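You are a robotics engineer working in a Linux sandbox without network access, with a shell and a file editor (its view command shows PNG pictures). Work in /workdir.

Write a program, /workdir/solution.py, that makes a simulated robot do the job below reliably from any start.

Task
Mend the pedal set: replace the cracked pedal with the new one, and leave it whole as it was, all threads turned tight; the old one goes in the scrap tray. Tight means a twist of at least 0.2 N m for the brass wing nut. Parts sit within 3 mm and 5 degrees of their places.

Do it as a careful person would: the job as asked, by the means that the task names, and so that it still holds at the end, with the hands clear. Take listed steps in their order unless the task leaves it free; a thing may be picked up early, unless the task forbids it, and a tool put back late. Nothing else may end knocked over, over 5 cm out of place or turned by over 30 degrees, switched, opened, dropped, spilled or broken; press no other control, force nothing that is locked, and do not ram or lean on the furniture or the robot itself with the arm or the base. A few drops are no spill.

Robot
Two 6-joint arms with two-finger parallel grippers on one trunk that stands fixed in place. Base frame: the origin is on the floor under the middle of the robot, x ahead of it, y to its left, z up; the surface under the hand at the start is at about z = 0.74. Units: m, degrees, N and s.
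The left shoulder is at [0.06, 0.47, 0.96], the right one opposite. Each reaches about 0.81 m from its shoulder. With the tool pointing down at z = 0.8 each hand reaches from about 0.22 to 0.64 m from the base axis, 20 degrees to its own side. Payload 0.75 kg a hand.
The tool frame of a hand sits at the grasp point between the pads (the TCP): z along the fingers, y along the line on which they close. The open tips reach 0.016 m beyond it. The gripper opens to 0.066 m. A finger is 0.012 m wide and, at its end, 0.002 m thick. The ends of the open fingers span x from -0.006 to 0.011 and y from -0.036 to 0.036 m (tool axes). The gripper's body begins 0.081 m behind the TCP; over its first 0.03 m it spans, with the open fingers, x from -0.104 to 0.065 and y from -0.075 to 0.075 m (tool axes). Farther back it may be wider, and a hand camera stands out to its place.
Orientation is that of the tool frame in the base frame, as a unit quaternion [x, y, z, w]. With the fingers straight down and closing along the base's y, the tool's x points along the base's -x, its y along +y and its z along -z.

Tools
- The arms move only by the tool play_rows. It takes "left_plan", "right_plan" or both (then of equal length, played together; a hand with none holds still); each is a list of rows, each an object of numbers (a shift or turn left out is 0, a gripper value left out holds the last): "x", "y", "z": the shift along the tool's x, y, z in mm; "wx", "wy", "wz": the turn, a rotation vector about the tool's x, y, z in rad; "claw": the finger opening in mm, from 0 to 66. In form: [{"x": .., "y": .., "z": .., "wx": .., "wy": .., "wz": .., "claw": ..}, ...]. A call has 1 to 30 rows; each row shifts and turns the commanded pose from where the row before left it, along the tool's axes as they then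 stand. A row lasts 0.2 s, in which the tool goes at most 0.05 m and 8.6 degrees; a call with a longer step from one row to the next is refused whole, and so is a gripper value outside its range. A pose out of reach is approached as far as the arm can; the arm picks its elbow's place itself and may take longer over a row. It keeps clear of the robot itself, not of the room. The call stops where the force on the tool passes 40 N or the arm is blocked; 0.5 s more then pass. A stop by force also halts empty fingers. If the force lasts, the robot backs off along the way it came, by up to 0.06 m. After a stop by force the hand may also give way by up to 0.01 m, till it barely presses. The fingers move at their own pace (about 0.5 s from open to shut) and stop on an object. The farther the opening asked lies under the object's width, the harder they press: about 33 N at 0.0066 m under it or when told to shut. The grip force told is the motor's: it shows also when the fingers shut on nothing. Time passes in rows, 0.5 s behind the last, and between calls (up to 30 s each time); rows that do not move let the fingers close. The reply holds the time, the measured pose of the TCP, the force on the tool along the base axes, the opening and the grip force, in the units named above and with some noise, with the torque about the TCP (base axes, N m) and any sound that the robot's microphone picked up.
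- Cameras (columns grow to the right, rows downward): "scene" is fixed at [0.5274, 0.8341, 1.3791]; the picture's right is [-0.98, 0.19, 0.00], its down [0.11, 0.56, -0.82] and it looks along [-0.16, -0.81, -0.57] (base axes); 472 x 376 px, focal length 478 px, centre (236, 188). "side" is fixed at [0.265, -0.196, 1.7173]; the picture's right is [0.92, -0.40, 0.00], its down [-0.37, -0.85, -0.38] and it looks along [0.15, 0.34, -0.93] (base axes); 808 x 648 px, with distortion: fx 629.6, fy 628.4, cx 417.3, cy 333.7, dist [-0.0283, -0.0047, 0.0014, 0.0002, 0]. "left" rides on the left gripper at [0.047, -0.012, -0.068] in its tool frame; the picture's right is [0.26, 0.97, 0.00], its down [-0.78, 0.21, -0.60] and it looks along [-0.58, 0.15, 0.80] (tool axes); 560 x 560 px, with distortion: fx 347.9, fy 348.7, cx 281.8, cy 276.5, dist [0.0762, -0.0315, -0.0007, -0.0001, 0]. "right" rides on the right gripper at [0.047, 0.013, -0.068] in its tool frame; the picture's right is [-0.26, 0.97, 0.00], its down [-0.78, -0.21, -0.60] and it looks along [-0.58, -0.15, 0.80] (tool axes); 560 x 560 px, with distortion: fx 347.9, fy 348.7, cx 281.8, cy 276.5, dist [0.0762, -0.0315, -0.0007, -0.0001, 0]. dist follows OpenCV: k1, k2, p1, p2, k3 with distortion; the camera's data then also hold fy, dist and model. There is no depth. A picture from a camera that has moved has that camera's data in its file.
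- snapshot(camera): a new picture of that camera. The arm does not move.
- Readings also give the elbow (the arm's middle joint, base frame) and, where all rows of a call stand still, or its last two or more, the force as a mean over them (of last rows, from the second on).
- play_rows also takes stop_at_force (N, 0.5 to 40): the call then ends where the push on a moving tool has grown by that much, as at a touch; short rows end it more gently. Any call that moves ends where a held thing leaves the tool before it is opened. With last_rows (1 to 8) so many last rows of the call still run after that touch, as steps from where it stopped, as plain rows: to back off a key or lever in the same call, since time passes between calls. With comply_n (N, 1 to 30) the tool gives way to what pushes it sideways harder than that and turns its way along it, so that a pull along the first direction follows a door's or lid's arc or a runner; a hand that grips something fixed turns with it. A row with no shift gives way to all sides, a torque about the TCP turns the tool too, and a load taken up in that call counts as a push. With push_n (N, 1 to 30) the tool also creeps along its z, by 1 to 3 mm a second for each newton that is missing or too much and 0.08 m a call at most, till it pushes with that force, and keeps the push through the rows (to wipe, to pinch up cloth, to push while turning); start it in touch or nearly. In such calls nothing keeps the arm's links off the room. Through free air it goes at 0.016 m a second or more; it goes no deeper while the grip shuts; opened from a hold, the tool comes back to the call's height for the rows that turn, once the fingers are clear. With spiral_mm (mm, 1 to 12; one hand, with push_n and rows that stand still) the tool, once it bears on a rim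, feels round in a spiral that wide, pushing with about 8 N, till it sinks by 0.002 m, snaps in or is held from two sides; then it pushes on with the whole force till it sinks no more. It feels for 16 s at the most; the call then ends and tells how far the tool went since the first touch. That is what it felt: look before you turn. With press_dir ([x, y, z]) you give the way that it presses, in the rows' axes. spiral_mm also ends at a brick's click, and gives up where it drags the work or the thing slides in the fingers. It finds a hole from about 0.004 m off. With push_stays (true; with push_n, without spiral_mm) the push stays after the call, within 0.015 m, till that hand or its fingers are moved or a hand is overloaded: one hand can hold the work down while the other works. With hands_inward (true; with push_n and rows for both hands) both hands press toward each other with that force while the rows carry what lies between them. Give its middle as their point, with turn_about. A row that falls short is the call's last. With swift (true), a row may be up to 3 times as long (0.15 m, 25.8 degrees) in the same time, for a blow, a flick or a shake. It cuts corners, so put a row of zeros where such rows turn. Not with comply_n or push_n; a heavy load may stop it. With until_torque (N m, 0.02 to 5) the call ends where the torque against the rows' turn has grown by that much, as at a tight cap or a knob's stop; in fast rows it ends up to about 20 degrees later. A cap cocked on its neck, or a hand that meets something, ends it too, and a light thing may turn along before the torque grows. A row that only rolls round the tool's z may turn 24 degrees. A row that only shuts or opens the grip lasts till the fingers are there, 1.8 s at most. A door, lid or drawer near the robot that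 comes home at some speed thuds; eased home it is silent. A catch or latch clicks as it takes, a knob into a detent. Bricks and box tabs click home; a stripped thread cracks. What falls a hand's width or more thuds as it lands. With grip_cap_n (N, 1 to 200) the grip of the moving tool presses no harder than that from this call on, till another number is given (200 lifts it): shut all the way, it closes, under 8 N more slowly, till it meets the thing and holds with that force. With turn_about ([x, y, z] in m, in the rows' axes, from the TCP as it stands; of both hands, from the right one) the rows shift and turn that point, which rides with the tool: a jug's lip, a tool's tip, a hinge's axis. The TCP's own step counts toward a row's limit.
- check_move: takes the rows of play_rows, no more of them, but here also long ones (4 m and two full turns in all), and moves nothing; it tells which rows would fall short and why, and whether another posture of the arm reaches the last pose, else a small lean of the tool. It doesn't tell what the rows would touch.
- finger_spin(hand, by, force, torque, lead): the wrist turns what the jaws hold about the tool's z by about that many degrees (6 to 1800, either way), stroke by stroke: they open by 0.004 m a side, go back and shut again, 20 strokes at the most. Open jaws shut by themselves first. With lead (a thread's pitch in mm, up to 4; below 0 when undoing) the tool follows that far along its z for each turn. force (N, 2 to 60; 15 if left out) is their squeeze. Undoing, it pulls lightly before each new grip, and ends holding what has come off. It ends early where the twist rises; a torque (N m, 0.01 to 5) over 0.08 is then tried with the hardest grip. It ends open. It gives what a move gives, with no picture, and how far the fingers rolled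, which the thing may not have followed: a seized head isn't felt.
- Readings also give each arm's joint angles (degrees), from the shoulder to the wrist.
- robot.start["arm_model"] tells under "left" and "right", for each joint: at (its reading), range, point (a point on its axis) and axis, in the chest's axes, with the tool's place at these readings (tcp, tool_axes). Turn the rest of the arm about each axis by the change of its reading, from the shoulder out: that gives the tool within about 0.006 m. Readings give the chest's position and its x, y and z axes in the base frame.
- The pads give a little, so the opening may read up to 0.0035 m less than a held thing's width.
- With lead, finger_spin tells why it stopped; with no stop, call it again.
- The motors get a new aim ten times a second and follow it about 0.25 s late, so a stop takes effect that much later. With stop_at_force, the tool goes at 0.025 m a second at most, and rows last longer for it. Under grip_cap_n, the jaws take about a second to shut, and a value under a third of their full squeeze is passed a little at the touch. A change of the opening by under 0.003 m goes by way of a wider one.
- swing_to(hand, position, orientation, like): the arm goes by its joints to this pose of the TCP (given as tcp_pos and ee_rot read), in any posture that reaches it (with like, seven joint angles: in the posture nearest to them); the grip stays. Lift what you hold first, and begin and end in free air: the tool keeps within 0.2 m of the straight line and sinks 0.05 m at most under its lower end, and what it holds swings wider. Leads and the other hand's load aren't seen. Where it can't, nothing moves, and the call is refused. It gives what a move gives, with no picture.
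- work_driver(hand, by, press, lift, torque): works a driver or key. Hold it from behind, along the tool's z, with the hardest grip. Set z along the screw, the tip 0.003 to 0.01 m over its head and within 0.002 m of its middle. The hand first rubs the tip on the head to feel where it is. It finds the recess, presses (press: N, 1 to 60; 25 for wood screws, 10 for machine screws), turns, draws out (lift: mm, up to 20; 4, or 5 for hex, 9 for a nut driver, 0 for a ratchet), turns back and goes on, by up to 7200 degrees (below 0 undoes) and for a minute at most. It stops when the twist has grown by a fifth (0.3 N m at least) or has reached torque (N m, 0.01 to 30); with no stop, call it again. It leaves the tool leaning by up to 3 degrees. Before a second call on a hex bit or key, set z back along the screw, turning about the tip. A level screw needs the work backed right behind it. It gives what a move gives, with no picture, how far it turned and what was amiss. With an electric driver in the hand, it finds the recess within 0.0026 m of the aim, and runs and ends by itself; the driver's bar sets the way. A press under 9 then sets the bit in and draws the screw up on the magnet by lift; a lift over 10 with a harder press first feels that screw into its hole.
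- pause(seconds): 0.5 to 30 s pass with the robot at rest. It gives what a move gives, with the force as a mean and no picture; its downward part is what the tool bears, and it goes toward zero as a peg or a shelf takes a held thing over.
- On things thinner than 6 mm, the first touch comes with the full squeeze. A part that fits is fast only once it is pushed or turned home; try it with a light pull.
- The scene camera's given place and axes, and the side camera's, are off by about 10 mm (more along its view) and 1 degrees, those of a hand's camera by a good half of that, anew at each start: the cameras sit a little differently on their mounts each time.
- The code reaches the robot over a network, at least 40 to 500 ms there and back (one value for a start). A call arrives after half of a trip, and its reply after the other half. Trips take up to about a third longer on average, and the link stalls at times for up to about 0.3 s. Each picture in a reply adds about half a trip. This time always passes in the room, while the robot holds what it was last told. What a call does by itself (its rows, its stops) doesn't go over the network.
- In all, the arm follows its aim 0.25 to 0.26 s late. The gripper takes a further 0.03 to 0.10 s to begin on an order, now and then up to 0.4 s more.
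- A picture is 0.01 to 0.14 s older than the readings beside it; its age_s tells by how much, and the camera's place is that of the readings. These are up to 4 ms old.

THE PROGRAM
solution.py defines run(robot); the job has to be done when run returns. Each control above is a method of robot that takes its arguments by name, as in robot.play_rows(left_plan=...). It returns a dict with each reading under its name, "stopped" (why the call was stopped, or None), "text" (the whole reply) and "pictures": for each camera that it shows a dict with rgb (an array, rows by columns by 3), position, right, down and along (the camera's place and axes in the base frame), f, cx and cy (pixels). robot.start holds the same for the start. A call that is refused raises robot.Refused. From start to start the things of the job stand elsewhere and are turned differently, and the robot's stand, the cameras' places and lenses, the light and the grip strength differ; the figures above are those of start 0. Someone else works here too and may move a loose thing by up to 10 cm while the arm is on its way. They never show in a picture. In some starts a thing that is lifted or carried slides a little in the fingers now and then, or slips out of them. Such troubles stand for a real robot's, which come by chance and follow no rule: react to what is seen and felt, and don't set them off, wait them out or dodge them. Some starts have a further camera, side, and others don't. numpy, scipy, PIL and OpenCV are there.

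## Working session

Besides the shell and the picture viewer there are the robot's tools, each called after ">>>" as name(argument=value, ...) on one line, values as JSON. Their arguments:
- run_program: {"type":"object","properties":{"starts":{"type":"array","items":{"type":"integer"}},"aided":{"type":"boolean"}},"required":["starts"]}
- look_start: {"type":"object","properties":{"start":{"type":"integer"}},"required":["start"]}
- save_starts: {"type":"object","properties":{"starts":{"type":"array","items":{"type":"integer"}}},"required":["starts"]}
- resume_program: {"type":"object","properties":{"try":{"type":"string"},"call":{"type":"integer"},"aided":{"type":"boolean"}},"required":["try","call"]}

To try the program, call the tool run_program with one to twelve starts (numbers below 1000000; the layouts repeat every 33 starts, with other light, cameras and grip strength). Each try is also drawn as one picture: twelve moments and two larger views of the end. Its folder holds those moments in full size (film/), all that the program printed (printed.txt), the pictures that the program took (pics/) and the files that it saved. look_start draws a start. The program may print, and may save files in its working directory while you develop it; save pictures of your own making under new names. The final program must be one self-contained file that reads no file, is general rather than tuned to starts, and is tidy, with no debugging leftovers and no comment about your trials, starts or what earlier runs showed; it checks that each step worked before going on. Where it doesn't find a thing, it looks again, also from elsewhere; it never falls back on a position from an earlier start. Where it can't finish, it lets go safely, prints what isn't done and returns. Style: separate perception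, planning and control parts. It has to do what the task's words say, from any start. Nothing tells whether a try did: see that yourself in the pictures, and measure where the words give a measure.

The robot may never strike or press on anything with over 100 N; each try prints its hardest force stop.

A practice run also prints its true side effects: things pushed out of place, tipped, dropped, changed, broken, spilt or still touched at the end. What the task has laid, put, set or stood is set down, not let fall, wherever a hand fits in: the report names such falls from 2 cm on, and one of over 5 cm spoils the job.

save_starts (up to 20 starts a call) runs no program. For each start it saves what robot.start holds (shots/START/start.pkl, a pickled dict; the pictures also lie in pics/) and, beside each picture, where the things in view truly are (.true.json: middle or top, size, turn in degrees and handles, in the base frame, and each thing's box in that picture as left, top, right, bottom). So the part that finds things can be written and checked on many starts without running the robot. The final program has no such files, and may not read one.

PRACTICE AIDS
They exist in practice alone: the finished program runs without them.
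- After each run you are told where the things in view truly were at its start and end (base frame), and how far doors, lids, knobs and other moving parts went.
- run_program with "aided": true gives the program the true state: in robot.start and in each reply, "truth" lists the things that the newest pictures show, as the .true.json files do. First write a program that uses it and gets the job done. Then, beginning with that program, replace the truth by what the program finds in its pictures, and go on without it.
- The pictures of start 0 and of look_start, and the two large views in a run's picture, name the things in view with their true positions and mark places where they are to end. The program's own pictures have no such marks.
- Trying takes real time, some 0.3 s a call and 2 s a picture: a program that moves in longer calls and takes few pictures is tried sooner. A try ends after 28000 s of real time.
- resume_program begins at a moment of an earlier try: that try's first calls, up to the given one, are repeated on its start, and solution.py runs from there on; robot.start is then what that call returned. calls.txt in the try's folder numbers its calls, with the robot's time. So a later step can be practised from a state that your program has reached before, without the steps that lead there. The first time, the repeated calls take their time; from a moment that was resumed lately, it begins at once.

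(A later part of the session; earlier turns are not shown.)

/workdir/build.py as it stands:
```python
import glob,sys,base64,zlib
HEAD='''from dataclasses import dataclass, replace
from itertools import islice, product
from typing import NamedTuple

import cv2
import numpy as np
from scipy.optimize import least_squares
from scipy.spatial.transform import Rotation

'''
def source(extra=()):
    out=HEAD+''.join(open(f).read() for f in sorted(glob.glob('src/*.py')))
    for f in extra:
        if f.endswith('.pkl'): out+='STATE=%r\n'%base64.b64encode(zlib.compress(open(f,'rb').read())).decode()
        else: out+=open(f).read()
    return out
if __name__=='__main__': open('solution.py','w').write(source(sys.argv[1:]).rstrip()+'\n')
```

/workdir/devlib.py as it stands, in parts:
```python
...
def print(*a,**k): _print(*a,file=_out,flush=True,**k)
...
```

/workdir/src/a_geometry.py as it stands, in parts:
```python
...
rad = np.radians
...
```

```bash
cd /workdir && cat $(ls -d runs/* | tail -1)/trace.txt | sed 's/  */ /g' | cut -c1-200 | head -120
```

```text
== _rn call 596 t 835 cpu 1
 seek housing True (array([343.97, 69.49]), '-90.9', '0.70')
 seek right nut True (array([ 277.07, -124.93]), '68.2', '1.00')
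 recheck right nut [ 0.45 -0.81 0.89]
 reach right nut [ 1.17 -1.64 0.85 1.13 1.04 1.58]
 width 0.012
 held right nut share 0.84 n 37 [ 0.04 0.11 0.5 1.8 2.16 -6.87] [ 0.24 0.13 0.46 9.37 10.11 6.42]
 aim held share 0.93 n 41 [ 0.28 0.14 -0.07 4.02 -20.17 14.34]
 aim track share 0.84 n 68 [ 0.78 0.75 -0.52] [0.37 0.38 1.37]
 above [ 0.76 -0.92 5.39 -8.03 0.19 0.86]
 at [-0. 0.69 -5.27 1.73 -2.69 -1.18] [-1.9 -1.5 3.3]
 down -1.2 [-2.6 -2.6 5.3]
 held right nut share 0.86 n 38 [ 0.38 0.17 -0.43 9.93 -4.33 -4.22] [ 0.25 0.14 0.49 10.39 11.65 7.86]
 home [-0.43 -0.32 -0.73]
1 0.0119 179 [ 0.67 0.46 26.29 -1. -1.67 25.71] [1.2 2.6 6.6] 0.12
2 0.0121 180 [-0.4 -0.55 25.6 -0.08 -1.53 25.29] [5.5 4.6 0.2] 0.17
3 0.012 179 [-0.45 -3.04 22.69 2.72 -2.71 22.34] [-5.1 -8.2 -0.6] 0.15
4 0.012 179 [ 0.66 -3.12 27.38 0.56 -3.41 27.2 ] [-0.8 -3.3 -0.1] 0.11
5 0.012 179 [-0.73 -4.75 23.9 2.4 -1.81 23.41] [-2. -5.6 0.5] 0.17
6 0.012 180 [ 1.84 -3.01 23.99 0.67 -4.52 23.55] [ 0.2 -0.3 -0.6] 0.19
7 0.0122 179 [ 0.56 -3.62 23.93 0.56 -3.62 23.54] [4.6 7.4 0.6] 0.13
8 0.0121 179 [ 3.13 -1.78 22. -0.7 -5.83 21.41] [-6.4 -8.1 -0.4] 0.13
9 0.0124 179 [ 0.56 -3.82 20.17 1.24 -3.21 19.76] [ 2.5 4.4 -0.2] 0.18
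10 0.0118 179 [-0.26 -2.53 24.46 -0.06 -2.63 24.17] [2.3 3.2 0.2] 0.2
11 0.0119 179 [-0.76 -2.44 22.3 0.13 -2.23 22.41] [-3.4 -7.2 -0.6] 0.19
12 0.0122 180 [ 0.13 -2.43 20.59 0.13 -2.63 20.18] [ 5.8 8. -0.1] 0.18
 [736] stopped in row 7 (right hand): the torque grew by the amount asked; the commanded pose is now the measured one
13 0.0121 37 [ 0.24 -2.12 20.59 0.45 -2.61 20.47] [1.4 1.7 0.1] -0.15
 t 0.3 0.33 0.0122
 t 2.0 0.44 0.0121
 t 2.8 0.45 0.0121
 t 4.3 0.61 0.0121
 t 6.0 0.47 0.0122
 t 7.4 0.46 0.0122
 t 8.9 0.43 0.0122
 t 10.1 0.53 0.0122
 t 11.7 0.58 0.0122
 t 13.2 0.57 0.0124
 t 14.6 0.58 0.0122
 t 16.5 0.55 0.0122
 t 17.6 0.63 0.0122
 t 19.0 0.71 0.0122
 t 20.9 0.65 0.0122
 t 22.3 0.63 0.0122
 t 23.6 0.69 0.0122
 t 25.3 0.68 0.0122
 t 26.7 0.69 0.0122
 t 28.2 0.71 0.0123
 t 29.5 0.8 0.0123
 t 31.1 0.71 0.0123
 t 32.3 0.8 0.0123
 t 34.2 0.76 0.0123
 t 35.6 0.88 0.0124
```

```bash
cd /workdir
tail -8 runs/025_start28/calls.txt | cut -c1-100; cat > e2.py <<'EOF'
def run(robot):
    q0=robot.start['right_joint angles'][6]; out=[]
    for k in range(40):
        r=robot.play_rows(right_plan=[{'wz':rad(4)},{},{},{}]); out.append('%.0f:%.2f/%.1f'%(r['right_joint angles'][6]-q0,r['right_wrist_torque'][2],r['right_gripper_width']*1e3))
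        if 'crack' in r['text'] or 'sound' in r['text']: out.append(r['text'][-150:])
        if abs(r['right_joint angles'][6])>170: break
    print(*out)
EOF
python3 build.py e2.py
```

```text
758 1114.0 s play_rows
759 1115.3 s play_rows
760 1116.7 s play_rows
761 1118.1 s play_rows
762 1119.1 s play_rows
763 1119.1 s snapshot
764 1120.0 s play_rows
765 1121.2 s play_rows
```

>>> resume_program(try="025_start28", call=761)

```text
start 28: the program ran to its end; ended at 1173 s after 40 calls; force stops 0; side effects: pedal nut is still touched; picture: runs/026_start28/film.png
truly, at the start (base frame, m): pedal housing middle [0.453, 0.217, 0.783], turned -91.0 degrees; left pedal middle [0.424, 0.284, 0.779], turned -91.0 degrees; middle pedal middle [0.423, 0.217, 0.779], turned -91.0 degrees; new pedal middle [0.381, -0.015, 0.75], turned 78.0 degrees; housing cover middle [0.453, 0.217, 0.815], turned -91.0 degrees; brass wing nut middle [0.472, 0.309, 0.822], turned -91.0 degrees; brass wing nut middle [0.47, 0.125, 0.822], turned -91.0 degrees; cracked pedal middle [0.422, 0.151, 0.779], turned -91.0 degrees; brass scrap top [0.427, -0.202, 0.744], turned -90.0 degrees; felt hammer head middle [0.339, 0.565, 0.779], turned -90.0 degrees; scrap tray middle [0.427, -0.202, 0.754], turned -90.0 degrees; hammer rest rail middle [0.432, 0.492, 0.748], turned -1.0 degrees; felt hammer head middle [0.339, 0.597, 0.779], turned -90.0 degrees; felt hammer head middle [0.339, 0.629, 0.779], turned -90.0 degrees; felt hammer head middle [0.339, 0.661, 0.779], turned -90.0 degrees; head rack middle [0.335, 0.645, 0.761], turned -90.0 degrees
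truly, at the end (base frame, m): pedal housing middle [0.437, 0.021, 0.783], turned -170.0 degrees; left pedal middle [0.497, 0.063, 0.779], turned -169.0 degrees; middle pedal middle [0.432, 0.05, 0.779], turned -169.0 degrees; new pedal middle [0.366, 0.038, 0.779], turned -169.0 degrees; housing cover middle [0.438, 0.02, 0.815], turned -170.0 degrees; brass wing nut middle [0.469, 0.193, 0.749], turned -16.0 degrees; brass wing nut middle [0.35, -0.014, 0.822], turned 132.0 degrees; cracked pedal middle [0.428, -0.205, 0.754], turned -88.0 degrees; brass scrap top [0.427, -0.207, 0.744], turned -88.0 degrees; scrap tray middle [0.427, -0.207, 0.754], turned -88.0 degrees; felt hammer head middle [0.339, 0.565, 0.779], turned -90.0 degrees; felt hammer head middle [0.339, 0.597, 0.779], turned -90.0 degrees; felt hammer head middle [0.339, 0.629, 0.779], turned -90.0 degrees; hammer rest rail middle [0.432, 0.492, 0.748], turned -1.0 degrees; felt hammer head middle [0.339, 0.661, 0.779], turned -90.0 degrees; head rack middle [0.335, 0.645, 0.761], turned -90.0 degrees
truly, parts that move: white mailer left front ear turns from 90 (shut) to 0 (open) degrees: -0 at the start, -0 to -0 on the way, -0 at the end; white mailer left outer wall turns from 90 (shut) to 0 (open) degrees: -0 at the start, -0 to -0 on the way, -0 at the end; white mailer left wall top turns from 90 (shut) to 0 (open) degrees: 0 at the start, 0 to 0 on the way, 0 at the end; white mailer left inner wall turns from 90 (shut) to 0 (open) degrees: 0 at the start, 0 to 0 on the way, 0 at the end; white mailer front wall turns from 90 (shut) to 0 (open) degrees: 0 at the start, 0 to 0 on the way, 0 at the end; white mailer left back ear turns from 90 (shut) to 0 (open) degrees: 0 at the start,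 0 to 0 on the way, 0 at the end
4:0.90/12.7 8:0.97/12.7 12:1.00/12.8 15:1.11/12.8 19:1.15/12.8 24:0.65/13.4 28:0.65/13.9 31:1.10/14.6 35:1.23/14.7 39:1.28/14.9 43:1.34/14.9 47:1.39/14.9 51:1.46/15.0 55:1.51/15.2 59:1.24/15.3 63:1.06/15.3 67:1.12/15.3 70:1.59/15.0 74:1.76/15.2 78:1.77/15.3 82:1.79/15.7 87:1.31/15.8 91:1.09/15.8 95:1.28/15.8 99:1.13/15.7 103:1.18/15.7 107:1.23/15.7 112:1.14/15.7 115:1.28/15.7 119:1.07/15.7 124:1.01/15.7 127:1.13/15.7 131:1.17/15.7 135:1.26/15.7 139:1.30/15.7 144:1.15/15.6 147:1.17/15.7 151:1.21/15.7 156:1.09/15.6 160:1.13/15.6
```

```bash
cd /workdir && ls && wc -l src/*.py && cat build.py devlib.py e.py ed.py
```

```text
build.py
ctl.py
dev.py
devlib.py
dry.py
e.py
e2.py
ed.py
fing.py
fing2.py
fing3.py
fm.pkl
fr.npy
fr.py
g.npy
g1.pkl
g1.py
g2.pkl
g2.py
g3.py
g4.pkl
g4.py
geo.py
mont.py
nom.pkl
pics
reach.py
runs
shots
solution.py
src
start0
t1.py
t10.py
t11.py
t12.py
t13.py
t14.py
t15.py
t16.py
t17.py
t18.py
t19.py
t2.py
t3.py
t4.py
t5.py
t6.py
t7.py
t8.py
t9.py
tab.py
v
vis.py
vl.py
x28.py
xl.py
xlib.py
  143 src/a_geometry.py
  242 src/b_vision.py
  203 src/c_models.py
  215 src/d_finding.py
   68 src/e_hand_eye.py
   43 src/g_scene.py
  196 src/h_planning.py
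  188 src/m_arm.py
  185 src/n_skills.py
   89 src/o_fitting.py
   43 src/p_threads.py
  169 src/r_job.py
 1784 total
import glob,sys,base64,zlib
HEAD='''from dataclasses import dataclass, replace
from itertools import islice, product
from typing import NamedTuple

import cv2
import numpy as np
from scipy.optimize import least_squares
from scipy.spatial.transform import Rotation

'''
def source(extra=()):
    out=HEAD+''.join(open(f).read() for f in sorted(glob.glob('src/*.py')))
    for f in extra:
        if f.endswith('.pkl'): out+='STATE=%r\n'%base64.b64encode(zlib.compress(open(f,'rb').read())).decode()
        else: out+=open(f).read()
    return out
if __name__=='__main__': open('solution.py','w').write(source(sys.argv[1:]).rstrip()+'\n')
# ---- dev only ----
import pickle,base64,zlib
np.set_printoptions(precision=2,suppress=True,linewidth=200)
class Spy:
    """counts calls, logs pictures"""
    def __init__(s,robot,n=0): s.robot=robot; s.start=robot.start; s.n=n; s.log=[]; s.last=robot.start; s.Refused=robot.Refused; s.truth={}; s.tag=''; s.note(robot.start)
    def note(s,r):
        new={}
        for t in r.get('truth') or []: new.setdefault(t['name'],[]).append(t)
        s.truth.update(new)
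    def __getattr__(s,name):
        if name.startswith('__'): raise AttributeError(name)
        def f(**k):
            s.n+=1; r=getattr(s.robot,name)(**k); s.note(r)
            if name=='snapshot': s.log.append(dict(tag=s.tag,cam=k['camera'],pic=r['pictures'][k['camera']],n=s.n,truth=r.get('truth'),r={a:b for a,b in s.last.items() if a not in('pictures','text','truth')}))
            elif 'left_tcp_pos' in r:
                s.last=r; x=s.extra()
                if x: print('  [%d]'%s.n,*x)
            return r
        return f
    def extra(s): return [l for l in s.last['text'].split('\n') if l.strip() and not l.startswith(('left_','right_','chest','t:','left joints','right joints','stops so far'))]
    def dump(s): pickle.dump(s.log,open('log.pkl','wb'))
    def T(s,name,k=0):
        t=s.truth[name][k]; return level(*t['centre'][:2],BENCH,rad(t['yaw']))
    def tell(s,*names):
        for n in names:
            for t in s.truth.get(n,[]): print('    truth',n,t.get('centre'),t.get('size'),t.get('yaw'),t.get('tilt'),t.get('foot_top_z'))
_look=Arm.look
def _logged(self):
    v=_look(self); self.robot.log[-1].update(joints=v.joints,width=v.width,offsets=self.offsets.copy(),mount=self.mount.copy(),tool=v.tool); return v
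Arm.look=_logged
class _P(pickle.Pickler):
    def persistent_id(s,o): return 'robot' if isinstance(o,Spy) else None
    def reducer_override(s,o):
        if isinstance(o,type) and globals().get(o.__name__) is o and o.__module__==Spy.__module__: return (eval,('__import__("builtins")._G["%s"]'%o.__name__,))
        return NotImplemented
class _U(pickle.Unpickler):
    def persistent_load(s,i): return s.spy
import builtins,io; builtins._G=globals()
def checkpoint(spy,state,name):
    with open(f'state_{name}.pkl','wb') as f: _P(f).dump((spy.n,spy.truth,state))
    print('CHECKPOINT',name,'call',spy.n)
def restore(spy):
    u=_U(io.BytesIO(zlib.decompress(base64.b64decode(STATE)))); u.spy=spy; spy.n,t,state=u.load(); t.update(spy.truth); spy.truth=t; return state
def show(A,tag='',H=np.eye(4)):
    T=inv(H)@A.pose; print(tag,'p',T[:3,3]*1e3,'z',np.degrees(T[:2,2]),'yaw %.1f'%np.degrees(np.arctan2(-T[1,0],-T[0,0])),'F',A.force,'T',A.torque,'w',A.width)
DEBUG=1
_out=open('trace.txt','w'); _print=print
def print(*a,**k): _print(*a,file=_out,flush=True,**k)
def stages(robot,names,first=None):
    R=Spy(robot); import time
    try:
        J=restore(R) if 'STATE' in globals() else Job(R)
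        for name,f in names:
            print('==',name,'call',R.n,'t %.0f'%R.last['t'],'cpu %.0f'%time.process_time()); R.tag=name; f(J)
            if name[0]!='_': checkpoint(R,J,name)
        _print('done',R.n,'t %.0f'%R.last['t'])
    except Exception as e:
        import traceback; print(traceback.format_exc()[-900:]); _print('FAILED',R.tag,R.n,repr(e)[:150])
    finally: R.dump()
def fit(h,arm,n,g):
    insert(h,arm,n,h.lift(arm,n,h.grasp(arm,n,g))); h.scene.seated.add(n); h.let_go(arm,n)
def pedal(J):
    h=J.hands; arm=h.use('right'); n='new pedal'
    h.seek(arm,n); fit(h,arm,n,J.pedal_grip(J.scene.poses[n],J.scene.things(n),.001))
def part(n):
    def f(J):
        h=J.hands; hand,g,spot=J.spots[n]; arm=h.use(hand); h.seek(arm,'housing'); h.seek(arm,n); fit(h,arm,n,g)
    return f
def nut(n):
    def f(J):
        h=J.hands; S=h.scene; arm=h.use(J.spots[n][0]); h.seek(arm,'housing'); h.seek(arm,n)
        g=min([level(0,0,0,rad(a))@NUT.grip for a in (-22.5,157.5)],key=lambda g:abs(arm.solve(S.poses[n]@g)[5]))
        held=h.lift(arm,n,h.grasp(arm,n,g))
        turn=min([level(0,0,0,rad(a)) for a in range(0,360,15)],key=lambda t:abs(arm.solve(S.place(n)@t@inv(held))[5]+arm.chain.roll_sense*np.pi/2))
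        held=insert(h,arm,n,held,turn,.007); start=arm.pose; seat=S.place(n); z0=start[2,3]
        for k in range(1,22):
            arm.claw(0); w=arm.width; before=arm.pose; q=arm.joints[5]
            arm.play([{'wz':np.pi/30}]*30,until_torque=.15); 
            print(k,w,'%.0f'%np.degrees(arm.joints[5]-q),apply(inv(seat),[before[:3,3],arm.pose[:3,3]]).ravel()*1e3,arm.force,arm.torque[2])
            if arm.stopped: break
            start[:2,3]=(before+arm.pose)[:2,3]/2
            arm.claw(NUT.opening); arm.roll(-np.pi); T=raised(start,-min(k*.0005,z0-seat[2,3]-.0205))
            if arm.miss(T)>.0012: arm.go(T,within=.001)
            h.look(arm)
        q=arm.joints[5]
        for k in range(25):
            arm.play([{'wz':rad(1.5)},{},{},{}]); print('  t','%.1f'%np.degrees(arm.joints[5]-q),arm.torque[2],arm.width)
            if abs(arm.torque[2])>1.6: break
        arm.claw(NUT.opening); h.look(arm); h.let_go(arm,n)
    return f
def run(robot): stages(robot,[('_rn',nut('right nut'))])
def sub(f,a,b,n=1):
    s=open(f).read(); assert s.count(a)>=1,(f,a); open(f,'w').write(s.replace(a,b) if n==0 else s.replace(a,b,n))
def between(f,a,b,new):
    s=open(f).read(); i=s.index(a); j=s.index(b,i+1) if b else len(s); open(f,'w').write(s[:i]+new+s[j:])
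```

```bash
cd /workdir && cat src/a_geometry.py src/b_vision.py src/c_models.py
```

```text
# ======================================================================================
# Geometry
# ======================================================================================

UP = np.array([0.0, 0.0, 1.0])
DOWN_AXES = np.diag([-1.0, 1.0, -1.0])
rad = np.radians


def unit(v):
    v = np.asarray(v, float)
    return v / np.maximum(np.linalg.norm(v, axis=-1, keepdims=True), 1e-12)


def norm(v):
    return float(np.linalg.norm(v))


def wrap(angle, period=2 * np.pi):
    return (angle + period / 2) % period - period / 2


def rotation(vector):
    return cv2.Rodrigues(np.asarray(vector, float))[0]


def rotvec(R):
    return Rotation.from_matrix(R).as_rotvec()


def frame(R=None, p=(0, 0, 0)):
    T = np.eye(4)
    T[:3, 3] = p
    if R is not None:
        T[:3, :3] = R
    return T


def shift(x=0.0, y=0.0, z=0.0):
    return frame(None, (x, y, z))


def level(x, y, z, yaw):
    """The frame of a thing that stands upright."""
    return frame(rotation([0, 0, yaw]), (x, y, z))


def downward(p, yaw=0.0, pitch=0.0):
    """A tool pose with the fingers down; a positive pitch leans the wrist toward `yaw`."""
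    return frame(rotation([0, 0, yaw]) @ rotation([0, pitch, 0]) @ DOWN_AXES, p)


def raised(T, by):
    return shift(z=by) @ T


def twist(v):
    return frame(rotation(v[3:6]), v[:3])


def untwist(T):
    return np.r_[T[:3, 3], rotvec(T[:3, :3])]


def inv(T):
    return frame(T[:3, :3].T, -T[:3, :3].T @ T[:3, 3])


def apply(T, points):
    return np.asarray(points, float) @ T[:3, :3].T + T[:3, 3]


def yaw_of(T):
    return float(np.arctan2(T[1, 0], T[0, 0]))


def tilt_of(T):
    return float(np.arccos(np.clip(T[2, 2], -1, 1)))


def blend(A, B, t):
    """The pose a share `t` of the way from A to B."""
    turn = rotvec(A[:3, :3].T @ B[:3, :3])
    return frame(A[:3, :3] @ rotation(turn * t), A[:3, 3] + t * (B[:3, 3] - A[:3, 3]))


class Chain:
    """Kinematics of one arm, from the model in robot.start."""

    JOINTS = [0, 1, 3, 4, 5, 6]

    def __init__(self, model, chest):
        pick = self.JOINTS
        self.axes = unit(np.array(model["axis"])[pick]) @ chest[:3, :3].T
        self.points = apply(chest, np.array(model["point"])[pick])
        self.zero = rad(model["at"])[pick]
        self.limits = rad(model["range"])[pick]
        axes = Rotation.from_matrix(np.array(model["tool_axes"]).T).as_matrix()
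        self.tool = chest @ frame(axes, model["tcp"])
        self.shoulder = self.points[1]
        self.span = norm(self.points[2] - self.points[1]) + norm(self.points[4] - self.points[2])
        self.hand_length = norm(self.tool[:3, 3] - self.points[4])
        self.roll_sense = np.sign(self.axes[5] @ self.tool[:3, 2])

    def forward(self, q, jacobian=False):
        T, axes, points = np.eye(4), [], []
        for axis, point, angle in zip(self.axes, self.points, q - self.zero):
            axes.append(T[:3, :3] @ axis)
            points.append(T[:3, :3] @ point + T[:3, 3])
            R = rotation(axis * angle)
            T = T @ frame(R, point - R @ point)
        T = T @ self.tool
        if not jacobian:
            return T
        return T, np.vstack([np.cross(axes, T[:3, 3] - points).T, np.array(axes).T])

    def inverse(self, T, q):
        """The joint angles for T that are reached from `q`."""
        q = q.copy()
        for _ in range(40):
            F, J = self.forward(q, True)
            error = np.r_[T[:3, 3] - F[:3, 3], rotvec(T[:3, :3] @ F[:3, :3].T)]
            if abs(error).max() < 2e-6:
                break
            step = np.linalg.solve(J.T @ J + 1e-7 * np.eye(6), J.T @ error)
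            q += step / max(1.0, abs(step).max() / 0.5)
            q[2] = max(q[2], 0.02)
        return q

    def roll_to(self, q, T):
        """`q` with the last joint turned so that the tool's x is nearest to that of T."""
        return q + np.eye(6)[5] * self.roll_sense * yaw_of(inv(self.forward(q)) @ T)

    def stretch(self, T):
        """The distance from the shoulder to the wrist, less the most it can be."""
        return norm(apply(T, [0, 0, -self.hand_length]) - self.shoulder) - self.span

    def within_reach(self, T):
        """The pose, drawn toward the shoulder as far as need be."""
        way = unit(apply(T, [0, 0, -self.hand_length]) - self.shoulder)
        return shift(*(-way * max(0.0, self.stretch(T) + 0.002))) @ T


# ======================================================================================
# Perception: pictures, outline models and fitting one to the other
# ======================================================================================

BRIGHTER = unit([1, 1, 1])
BLUER = unit([-1, 0, 1])
LESS_GOLDEN = unit([-1, -0.2, 0.55])
REDDER = unit([2, -1, -1])
ANY = np.zeros(3)


def sample(image, uv):
    """The image at real-valued pixel places of any array shape."""
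    uv = np.asarray(uv, np.float32)
    flat = uv.reshape(-1, 2)
    count = len(flat)
    grid = np.concatenate([flat, np.zeros((1024 - count % 1024, 2), np.float32)])
    values = cv2.remap(image, grid.reshape(-1, 1024, 2), None, cv2.INTER_LINEAR,
                       borderMode=cv2.BORDER_REPLICATE)
    return values.reshape((-1,) + image.shape[2:])[:count].reshape(uv.shape[:-1] + image.shape[2:])


class View:
    """One picture with its lens and its camera's pose (camera to base)."""

    def __init__(self, picture):
        self.rgb = picture["rgb"]
        self.focal = np.array([picture["f"], picture.get("fy", picture["f"])])
        self.centre = np.array([picture["cx"], picture["cy"]])
        self.dist = np.array(picture.get("dist", np.zeros(5)), float)
        axes = np.stack([picture["right"], picture["down"], picture["along"]], 1)
        self.pose = frame(Rotation.from_matrix(axes).as_matrix(), picture["position"])
        self.image = cv2.GaussianBlur(self.rgb.astype(np.float32), (0, 0), 0.7)
        self.clear()

    def clear(self):
        self.free = np.zeros(self.rgb.shape[:2], np.float32)
        self.free[3:-3, 3:-3] = 1

    def pixels(self, points):
        """Pixel places of points in camera axes."""
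        z = np.maximum(points[..., 2], 1e-3)
        x, y = points[..., 0] / z, points[..., 1] / z
        k1, k2, p1, p2, k3 = self.dist
        r2 = np.minimum(x * x + y * y, 2.0)
        gain = 1 + r2 * (k1 + r2 * (k2 + r2 * k3))
        bent = np.stack([x * gain + 2 * p1 * x * y + p2 * (r2 + 2 * x * x),
                         y * gain + p1 * (r2 + 2 * y * y) + 2 * p2 * x * y], -1)
        return bent * self.focal + self.centre

    def project(self, points):
        return self.pixels(apply(inv(self.pose), points))

    def hide(self, outline, margin=4):
        """Leave the inside of a pixel polygon out of all further measuring."""
        mask = np.zeros(self.free.shape, np.uint8)
        cv2.fillPoly(mask, [np.clip(outline, -5000, 5000).astype(np.int32)], 1)
        self.free *= 1 - cv2.dilate(mask, np.ones((2 * margin + 1,) * 2, np.uint8))

    def edges(self, uv, normal, reach, contrast, count=3):
        """The strongest edges along each normal: their offsets in pixels, and the trust in them."""
        steps = np.arange(-reach - 2.5, reach + 2.51, 0.5)
        line = uv[:, None] + steps[None, :, None] * normal[:, None]
        side = np.c_[-normal[:, 1], normal[:, 0]][:, None]
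        profile = sum(sample(self.image, line + k * side) for k in (-1.2, 0, 1.2)) / 3
        slope = np.linalg.norm(profile[:, 2:] - profile[:, :-2], axis=2)
        before, at, after = slope[:, 1:-3], slope[:, 2:-2], slope[:, 3:-1]
        change = np.log((profile[:, 6:] + 10) / (profile[:, :-6] + 10))
        strength = np.where(contrast.any(1)[:, None], (change * contrast[:, None]).sum(2),
                            np.linalg.norm(change, axis=2) * 0.6)
        strength = strength * ((at > before) & (at >= after))
        offset = steps[3:-3] + 0.25 * (before - after) / np.minimum(before - 2 * at + after, -1e-6)
        best = np.argsort(-strength, 1)[:, :count]
        strength = np.take_along_axis(strength, best, 1)
        rank = np.where(contrast.any(1)[:, None], strength / np.maximum(strength[:, :1], 0.01), 1)
        trust = np.clip(strength / 0.25, 0, 1) * (strength > 0.045) * rank
        return np.take_along_axis(offset, best, 1), trust


class Shape:
    """Points on the edges of a thing, with the two faces that meet at each, and its solids.

    An edge is used where it is an outline (one face seen), a `crease` also where both are
    seen. `contrast` tells how the colour changes from the inside out, if that is known.
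    """

    def __init__(self):
        self.table = np.zeros((0, 18))
        self.solids = []

    @property
    def points(self):
        return self.table[:, :3]

    @property
    def corners(self):
        """The eight corners of each solid."""
        picks = np.array(list(np.ndindex(2, 2, 2)))
        return np.array([solid[picks, [0, 1, 2]] for solid in self.solids])

    def keep(self, which):
        self.table = self.table[which]

    def add(self, points, tangent, face_a, face_b, bevel=0.0, crease=False, contrast=ANY,
            weight=1.0):
        count = len(points)
        columns = [np.broadcast_to(v, (count, 3))
                   for v in (points, unit(tangent), unit(face_a), unit(face_b), contrast)]
        extra = np.broadcast_to([bevel, crease, weight], (count, 3))
        self.table = np.vstack([self.table, np.hstack(columns + [extra])])

    def line(self, start, end, face_a, face_b, step=0.005, **kind):
        start, end = np.array(start, float), np.array(end, float)
        count = max(1, int(round(norm(end - start) / step)))
        points = start + ((np.arange(count) + 0.5) / count)[:, None] * (end - start)
        self.add(points, end - start, face_a, face_b, **kind)

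    def prism(self, outline, low, high, parts="tb", **kind):
        """Top (t), upright (s) and bottom (b) edges over an anticlockwise outline."""
        outline = np.array(outline, float)
        along = unit(np.roll(outline, -1, 0) - outline)
        faces = np.c_[along[:, 1], -along[:, 0], np.zeros(len(outline))]
        for i, (a, b) in enumerate(zip(outline, np.roll(outline, -1, 0))):
            if "t" in parts:
                self.line([*a, high], [*b, high], faces[i], UP, **kind)
            if "b" in parts:
                self.line([*a, low], [*b, low], faces[i], -UP, **kind)
            if "s" in parts:
                self.line([*a, low], [*a, high], faces[i - 1], faces[i], **kind)

    def box(self, low, high, parts="tsb", **kind):
        (x0, y0, z0), (x1, y1, z1) = low, high
        self.prism([(x0, y0), (x1, y0), (x1, y1), (x0, y1)], z0, z1, parts, **kind)
        self.solids.append(np.array([low, high], float))

    def ring(self, centre, radius, count, hole=False, face=UP, **kind):
        angle = np.arange(count) * 2 * np.pi / count
        out = np.c_[np.cos(angle), np.sin(angle), np.zeros(count)]
        self.add(np.array(centre) + radius * out, np.cross(UP, out), face, -out if hole else out,
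                 **kind)

    def include(self, other, T=np.eye(4)):
        """Take in another shape, shifted or turned by right angles."""
        table = other.table.copy()
        table[:, :12] = (table[:, :12].reshape(-1, 4, 3) @ T[:3, :3].T).reshape(-1, 12)
        table[:, :3] += T[:3, 3]
        self.table = np.vstack([self.table, table])
        self.solids += [np.sort(apply(T, solid), 0) for solid in other.solids]
        return self

    def hidden(self, points, eye):
        """Which of the points lie behind one of the solids."""
        if not self.solids or not len(points):
            return np.zeros(len(points), bool)
        low, high = np.array(self.solids).transpose(1, 0, 2)[:, :, None]
        ray = unit(eye - points)
        ray = np.where(abs(ray) < 1e-9, 1e-9, ray)
        a, b = (low + 0.0006 - points) / ray, (high - 0.0006 - points) / ray
        near, far = np.minimum(a, b).max(2), np.maximum(a, b).min(2)
        return ((near < far) & (far > 0.002) & (near < norm(eye - points[0]))).any(0)

    def outline(self, view, to_camera):
        """The edge points that the view shows: points, pixels, outward normals, table rows."""
        eye = inv(to_camera)[:3, 3]
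        t = self.table
        ray = unit(eye - t[:, :3])
        a, b = (ray * t[:, 6:9]).sum(1), (ray * t[:, 9:12]).sum(1)
        rim = a * b < 0
        keep = rim | ((t[:, 16] > 0) & (a > 0))
        t, ray, rim = t[keep], ray[keep], rim[keep]
        corner = t[:, 6:9] + t[:, 9:12]
        out = unit(np.cross(t[:, 3:6], ray))
        lean = np.where(rim, (out * corner).sum(1), (out * t[:, 9:12]).sum(1))
        out *= np.where(lean < 0, -1, 1)[:, None]
        points = t[:, :3] + t[:, 15:16] * (np.where(rim[:, None], out, unit(corner)) - corner)
        in_camera = apply(to_camera, points)
        uv = view.pixels(in_camera)
        along = unit(view.pixels(apply(to_camera, points + 1e-4 * t[:, 3:6])) - uv)
        normal = np.c_[along[:, 1], -along[:, 0]]
        outward = view.pixels(apply(to_camera, points + 1e-4 * out)) - uv
        normal *= np.where((outward * normal).sum(1) < 0, -1, 1)[:, None]
        seen = (sample(view.free, uv) > 0.9) & (in_camera[:, 2] > 0.02)
        seen[seen] = ~self.hidden(t[seen, :3], eye)
        return points[seen], uv[seen], normal[seen], t[seen]


class Fit(NamedTuple):
    x: np.ndarray         # the fitted numbers
    share: float          # how much of the outline in sight lies on an edge
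    count: int            # how many points do
    spread: np.ndarray    # standard deviation of each number
    shares: list          # the share in each view
    placings: list        # the shape's frame in each view's camera axes


def refine(views, shape, place, start, prior, reaches=(10, 6, 4, 2.5, 2), mean=None,
           jitter=(0.0003, 0.0012)):
    """Fit numbers x so that the shape, placed by place(x, view) in camera axes, lies on edges.

    `prior` is the standard deviation of x about `mean`; each view may also be off by `jitter`.
    """
    size = len(start)
    x = np.r_[start, np.zeros(6 * len(views))]
    centre = np.r_[start if mean is None else mean, np.zeros(6 * len(views))]
    stiffness = 1 / np.r_[prior, np.tile(np.repeat(jitter, 3), len(views))] ** 2

    def placed(values, k):
        return twist(values[size + 6 * k:size + 6 * k + 6]) @ place(values[:size], views[k])

    for reach in reaches:
        found = []
        for k, view in enumerate(views):
            points, uv, normal, rows = shape.outline(view, placed(x, k))
            offset, strength = view.edges(uv, normal, reach, rows[:, 12:15])
            T = place(x[:size], view)
            chain = np.stack([untwist(place(x[:size] + 1e-6 * e, view) @ inv(T)) / 1e-6
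                              for e in np.eye(size)], 1)
            found.append((points, uv, normal, offset, strength, rows[:, 17], chain))
        for scale in (reach / 2, reach / 3, reach / 4, reach / 5):
            H, g, hits = np.diag(stiffness), stiffness * (centre - x), []
            for k, (points, uv, normal, offset, strength, weight, chain) in enumerate(found):
                P = apply(placed(x, k), points)
                gap = offset - ((views[k].pixels(P) - uv) * normal).sum(1)[:, None]
                score = strength / (1 + (gap / scale) ** 2)
                pick = np.arange(len(P)), score.argmax(1)
                gap, w = gap[pick], score[pick] * weight / max(scale, 0.6) ** 2
                hits.append((abs(gap) < 1.2) & (strength[pick] > 0))
                slope = normal * views[k].focal / P[:, 2:]
                slope = np.c_[slope, -(slope * P[:, :2]).sum(1) / P[:, 2]]
                J6 = np.c_[slope, np.cross(P, slope)]
                J = np.c_[J6 @ chain, J6]
                columns = np.r_[np.arange(size), size + 6 * k + np.arange(6)]
                H[np.ix_(columns, columns)] += J.T @ (J * w[:, None])
                g[columns] += J.T @ (w * gap)
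            x = x + np.linalg.solve(H, g)
    every = np.concatenate(hits)
    return Fit(x[:size], float(every.sum() / max(len(every), 1)), int(every.sum()),
               np.sqrt(np.diag(np.linalg.inv(H)))[:size],
               [float(h.sum() / max(len(h), 1)) for h in hits],
               [placed(x, k) for k in range(len(views))])


# ======================================================================================
# Perception: what the things look like
# ======================================================================================

# A finger's outline against the picture, as (x, distance out from the pad, z) in tool axes:
# across the tip, back along the pad's far side, and back along the near outer side.
FINGER_EDGES = np.array([[[0.0069, 0.0001, 0.0166], [-0.0041, 0.0001, 0.0163]],
                         [[-0.0022, 0.0001, 0.0158], [-0.0254, 0.0065, -0.0482]],
                         [[0.0080, 0.0025, 0.0158], [0.0175, 0.0225, -0.0312]]])
FINGER_TIP, OPEN = 0.016, 0.066
BENCH = 0.74

# The pedal set in its own frame: x to the player's right, y to the back, z up from the bench.
HALF_LENGTH, HALF_WIDTH = 0.125, 0.0675
PEDAL_SEAT, BAR_SEAT, RIM_TOP, COVER_TOP = 0.029, 0.044, 0.056, 0.072
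STUD_TOP, HANDLE_TOP = 0.086, 0.0944
STUD_X, PIVOT_Y = 0.092, 0.018
SLOTS = (-0.06, 0.0, 0.06)
TRAY_FLOOR = 0.004


def camera_mount(hand):
    """Where a hand's camera is meant to sit (camera to tool)."""
    side = 1 if hand == "right" else -1
    along = unit([-0.5770, -0.1526 * side, 0.8023])
    right = unit([-0.1526 * side, 0.5770, 0])
    return frame(np.stack([right, np.cross(along, right), along], 1),
                 [0.0474, 0.0125 * side, -0.0675])


def finger_edges(width, side):
    edges = FINGER_EDGES.copy()
    edges[..., 1] = side * (edges[..., 1] + width / 2)
    return edges


def finger_shape(width):
    shape = Shape()
    for side in (-1, 1):
        tip, far, near = finger_edges(width, side)
        inward = np.array([0, -side, 0])
        for edge, out, first, last, count in ((tip, inward, 0.15, 0.85, 6),
                                              (far, inward, 0.04, 1.0, 24),
                                              (near, np.array([1, 0, 0]), 0.04, 1.0, 20)):
            points = edge[0] + np.linspace(first, last, count)[:, None] * (edge[1] - edge[0])
            facing = unit([0.047, 0, -0.068] - points)
            shape.add(points, edge[1] - edge[0], facing, out, crease=True,
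                      contrast=BRIGHTER)
    return shape


def circle(radius, count):
    angle = np.arange(count) * 2 * np.pi / count
    return radius * np.c_[np.cos(angle), np.sin(angle)]


def nut_shape():
    radius, height, thickness = 0.0065, 0.0098, 0.0014
    shape = Shape()
    shape.ring([0, 0, height], radius, 20, bevel=0.0005, crease=True)
    shape.ring([0, 0, 0], radius, 20, face=-UP, bevel=0.0005)
    shape.ring([0, 0, height], 0.0034, 12, hole=True, crease=True, contrast=-BRIGHTER)
    shape.prism(circle(radius, 20), 0, height, "s", step=0.002)
    shape.box([-0.0055, -0.0055, 0], [0.0055, 0.0055, height], "")
    wing = Shape()
    wing.prism([(0.006, 0.003), (0.0118, 0.005), (0.0183, 0.0126), (0.0187, 0.017),
                (0.015, 0.0193), (0.010, 0.018), (0.0055, height)], -thickness, thickness,
               "tsb", step=0.002)
    wing.keep(wing.points[:, 0] > 0.0072)
    wing.box([0.006, 0.007, -thickness], [0.0175, 0.0175, thickness], "")
    for yaw in (0, np.pi):
        shape.include(wing, level(0, 0, 0, yaw) @ frame(rotation([np.pi / 2, 0, 0])))
    return shape


def pad_solids(bend):
    """A pedal's foot pad, bent to the right (1), to the left (-1) or straight (0)."""
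    shape = Shape()
    for middle, half, front, back in ((0.003, 0.0095, -0.102, -0.082), (0.008, 0.014, -0.122, -0.102),
                                      (0.0135, 0.0165, -0.14, -0.122), (0.016, 0.013, -0.152, -0.14)):
        shape.box([bend * middle - half, front, 0], [bend * middle + half, back, 0.0064], "")
    return shape


def pedal_shape():
    """The right-hand pedal; x = 0 runs along its shank, y is that of the housing."""
    shape = Shape()
    shape.box([-0.008, -0.082, 0], [0.008, 0.0933, 0.0125], "tb", bevel=0.0005,
              contrast=LESS_GOLDEN)
    shape.keep(shape.points[:, 1] > -0.081)
    shape.ring([0, 0.0822, 0.0205], 0.0067, 16, bevel=0.0005)
    shape.box([-0.005, 0.077, 0.0125], [0.005, 0.087, 0.0205], "")
    pad = Shape()
    pad.prism([(-0.0073, -0.0823), (-0.0061, -0.121), (-0.0021, -0.1373), (0.0033, -0.1485),
               (0.0097, -0.1532), (0.0215, -0.1532), (0.030, -0.147), (0.0317, -0.1387),
               (0.0275, -0.1222), (0.0074, -0.0823)], 0, 0.0064, bevel=0.001, step=0.004,
              contrast=LESS_GOLDEN)
    pad.keep(pad.points[:, 1] < -0.1)
    pad.include(pad_solids(1))
    pin = Shape()
    pin.prism(circle(0.0025, 12), 0.009, 0.019, "ts", step=0.002)
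    pin.box([-0.002, -0.002, 0.008], [0.002, 0.002, 0.0185], "")
    for side in (-1, 1):
        shape.include(pin, frame(rotation([0, side * np.pi / 2, 0]), [0, PIVOT_Y, 0.006]))
    return shape.include(pad)


def bar_shape():
    shape = Shape()
    shape.box([-0.106, -0.012, 0], [0.106, 0.012, 0.012], bevel=0.0003, contrast=-BRIGHTER,
              step=0.004)
    for x in (-STUD_X, STUD_X):
        shape.ring([x, 0, 0.012], 0.0033, 12, hole=True, crease=True, contrast=-BRIGHTER)
    return shape


def cover_shape(contrast=ANY):
    top, handle = COVER_TOP - RIM_TOP, HANDLE_TOP - RIM_TOP
    shape = Shape()
    shape.box([-HALF_LENGTH, -HALF_WIDTH, 0], [HALF_LENGTH, HALF_WIDTH, top], "tb",
              bevel=0.0025, contrast=contrast, step=0.006)
    shape.box([-0.0462, -0.021, top], [0.0462, 0.021, handle], "")
    for side in (-1, 1):
        shape.ring([side * 0.026, 0, handle], 0.0109, 24, hole=True, crease=True,
                   contrast=-BRIGHTER)
        shape.ring([side * STUD_X, PIVOT_Y, top], 0.0035, 12, hole=True, crease=True,
                   contrast=-BRIGHTER)
    return shape


def tray_shape():
    shape = Shape()
    for z, length, width, face in ((0.0254, 0.1507, 0.0478, UP), (0.004, 0.15, 0.0476, -UP)):
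        for side in (-1, 1):
            shape.line([-0.138, side * width, z], [0.138, side * width, z], [0, side, 0], face,
                       step=0.008, contrast=-REDDER, bevel=0.001)
            shape.line([side * length, -0.035, z], [side * length, 0.035, z], [side, 0, 0], face,
                       contrast=-REDDER, bevel=0.001)
    shape.box([-0.15, -0.0475, 0.004], [0.15, 0.0475, 0.0254], "")
    return shape


def housing_shape(cover=True, bar=True, empty_slot=None):
    """The housing with the parts that are in it."""
    shape = Shape()
    shape.prism([(-HALF_LENGTH, -HALF_WIDTH), (HALF_LENGTH, -HALF_WIDTH),
                 (HALF_LENGTH, HALF_WIDTH), (-HALF_LENGTH, HALF_WIDTH)], 0.0003, RIM_TOP, "sb",
                bevel=0.001, contrast=BLUER, step=0.006)
    for x in set(SLOTS) - {empty_slot}:
        shape.box([x - 0.008, -0.082, PEDAL_SEAT], [x + 0.008, 0.0933, 0.0425], "")
        shape.include(pad_solids(np.sign(x)), shift(x, 0, PEDAL_SEAT))
    for x in (-STUD_X, STUD_X):
        shape.box([x - 0.0025, PIVOT_Y - 0.0025, BAR_SEAT], [x + 0.0025, PIVOT_Y + 0.0025, STUD_TOP],
                  "")
    if cover:
        shape.box([-HALF_LENGTH, -HALF_WIDTH, 0], [HALF_LENGTH, HALF_WIDTH, RIM_TOP], "")
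        lid = cover_shape(BLUER)
        lid.keep((lid.points[:, 2] > 0.001) & (abs(abs(lid.points[:, 0]) - STUD_X)
                                               + abs(lid.points[:, 1] - PIVOT_Y) > 0.008))
        return shape.include(lid, shift(z=RIM_TOP))
    return shape.include(open_top_shape()).include(bar_shape() if bar else Shape(),
                                                   shift(0, PIVOT_Y, BAR_SEAT))


def open_top_shape():
    """The slotted walls and the bearing blocks, as they show with the cover off."""
    def between_slots(end, gap):
        cuts = [-end] + [x + side * gap for x in SLOTS for side in (-1, 1)] + [end]
        return zip(cuts[::2], cuts[1::2])

    shape = Shape()
    for left, right in between_slots(HALF_LENGTH, 0.0097):
        for front, back in ((-HALF_WIDTH, -0.05), (0.0525, HALF_WIDTH)):
            shape.box([left, front, 0], [right, back, RIM_TOP], "t", crease=True, bevel=0.0005)
    for left, right in ((-HALF_LENGTH, -0.11), (0.11, HALF_LENGTH)):
        shape.box([left, -0.05, 0], [right, 0.0525, RIM_TOP], "t", crease=True, bevel=0.0005)
    x, y = abs(shape.points[:, :2]).T
    shape.keep((x < 0.111) | (x > HALF_LENGTH - 0.001) | (y > HALF_WIDTH - 0.001))
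    for left, right in between_slots(0.1066, 0.0087):
        shape.box([left, 0.006, 0], [right, 0.03, 0.0435], "t", crease=True, contrast=-BRIGHTER,
                  step=0.004)
    shape.box([-HALF_LENGTH, -HALF_WIDTH, 0], [HALF_LENGTH, HALF_WIDTH, 0.012], "")
    return shape


@dataclass(eq=False)
class Kind:
    """A kind of loose thing, and how the fingers hold it."""
    shape: Shape
    period: float                   # the turn after which it is the same
    grip: np.ndarray = None         # the tool's pose in its frame
    width: float = 0.0              # the opening while it is held
    opening: float = 0.0            # the opening to come at it with


NUT = Kind(nut_shape(), np.pi, downward([0, 0, 0.0205]), 0.0125, 0.046)
PEDAL = Kind(pedal_shape(), 2 * np.pi, downward([0, -0.02, 0.018], -np.pi / 2), 0.0156, 0.036)
BAR = Kind(bar_shape(), np.pi, downward([0, 0, 0.0185]), 0.0232, 0.044)
COVER = Kind(cover_shape(), 2 * np.pi, downward([0, 0, 0.036]), 0.0418, OPEN)
HOUSING = Kind(housing_shape(), 2 * np.pi, shift(z=RIM_TOP) @ COVER.grip, 0.0418, OPEN)
TRAY = Kind(tray_shape(), np.pi)
```

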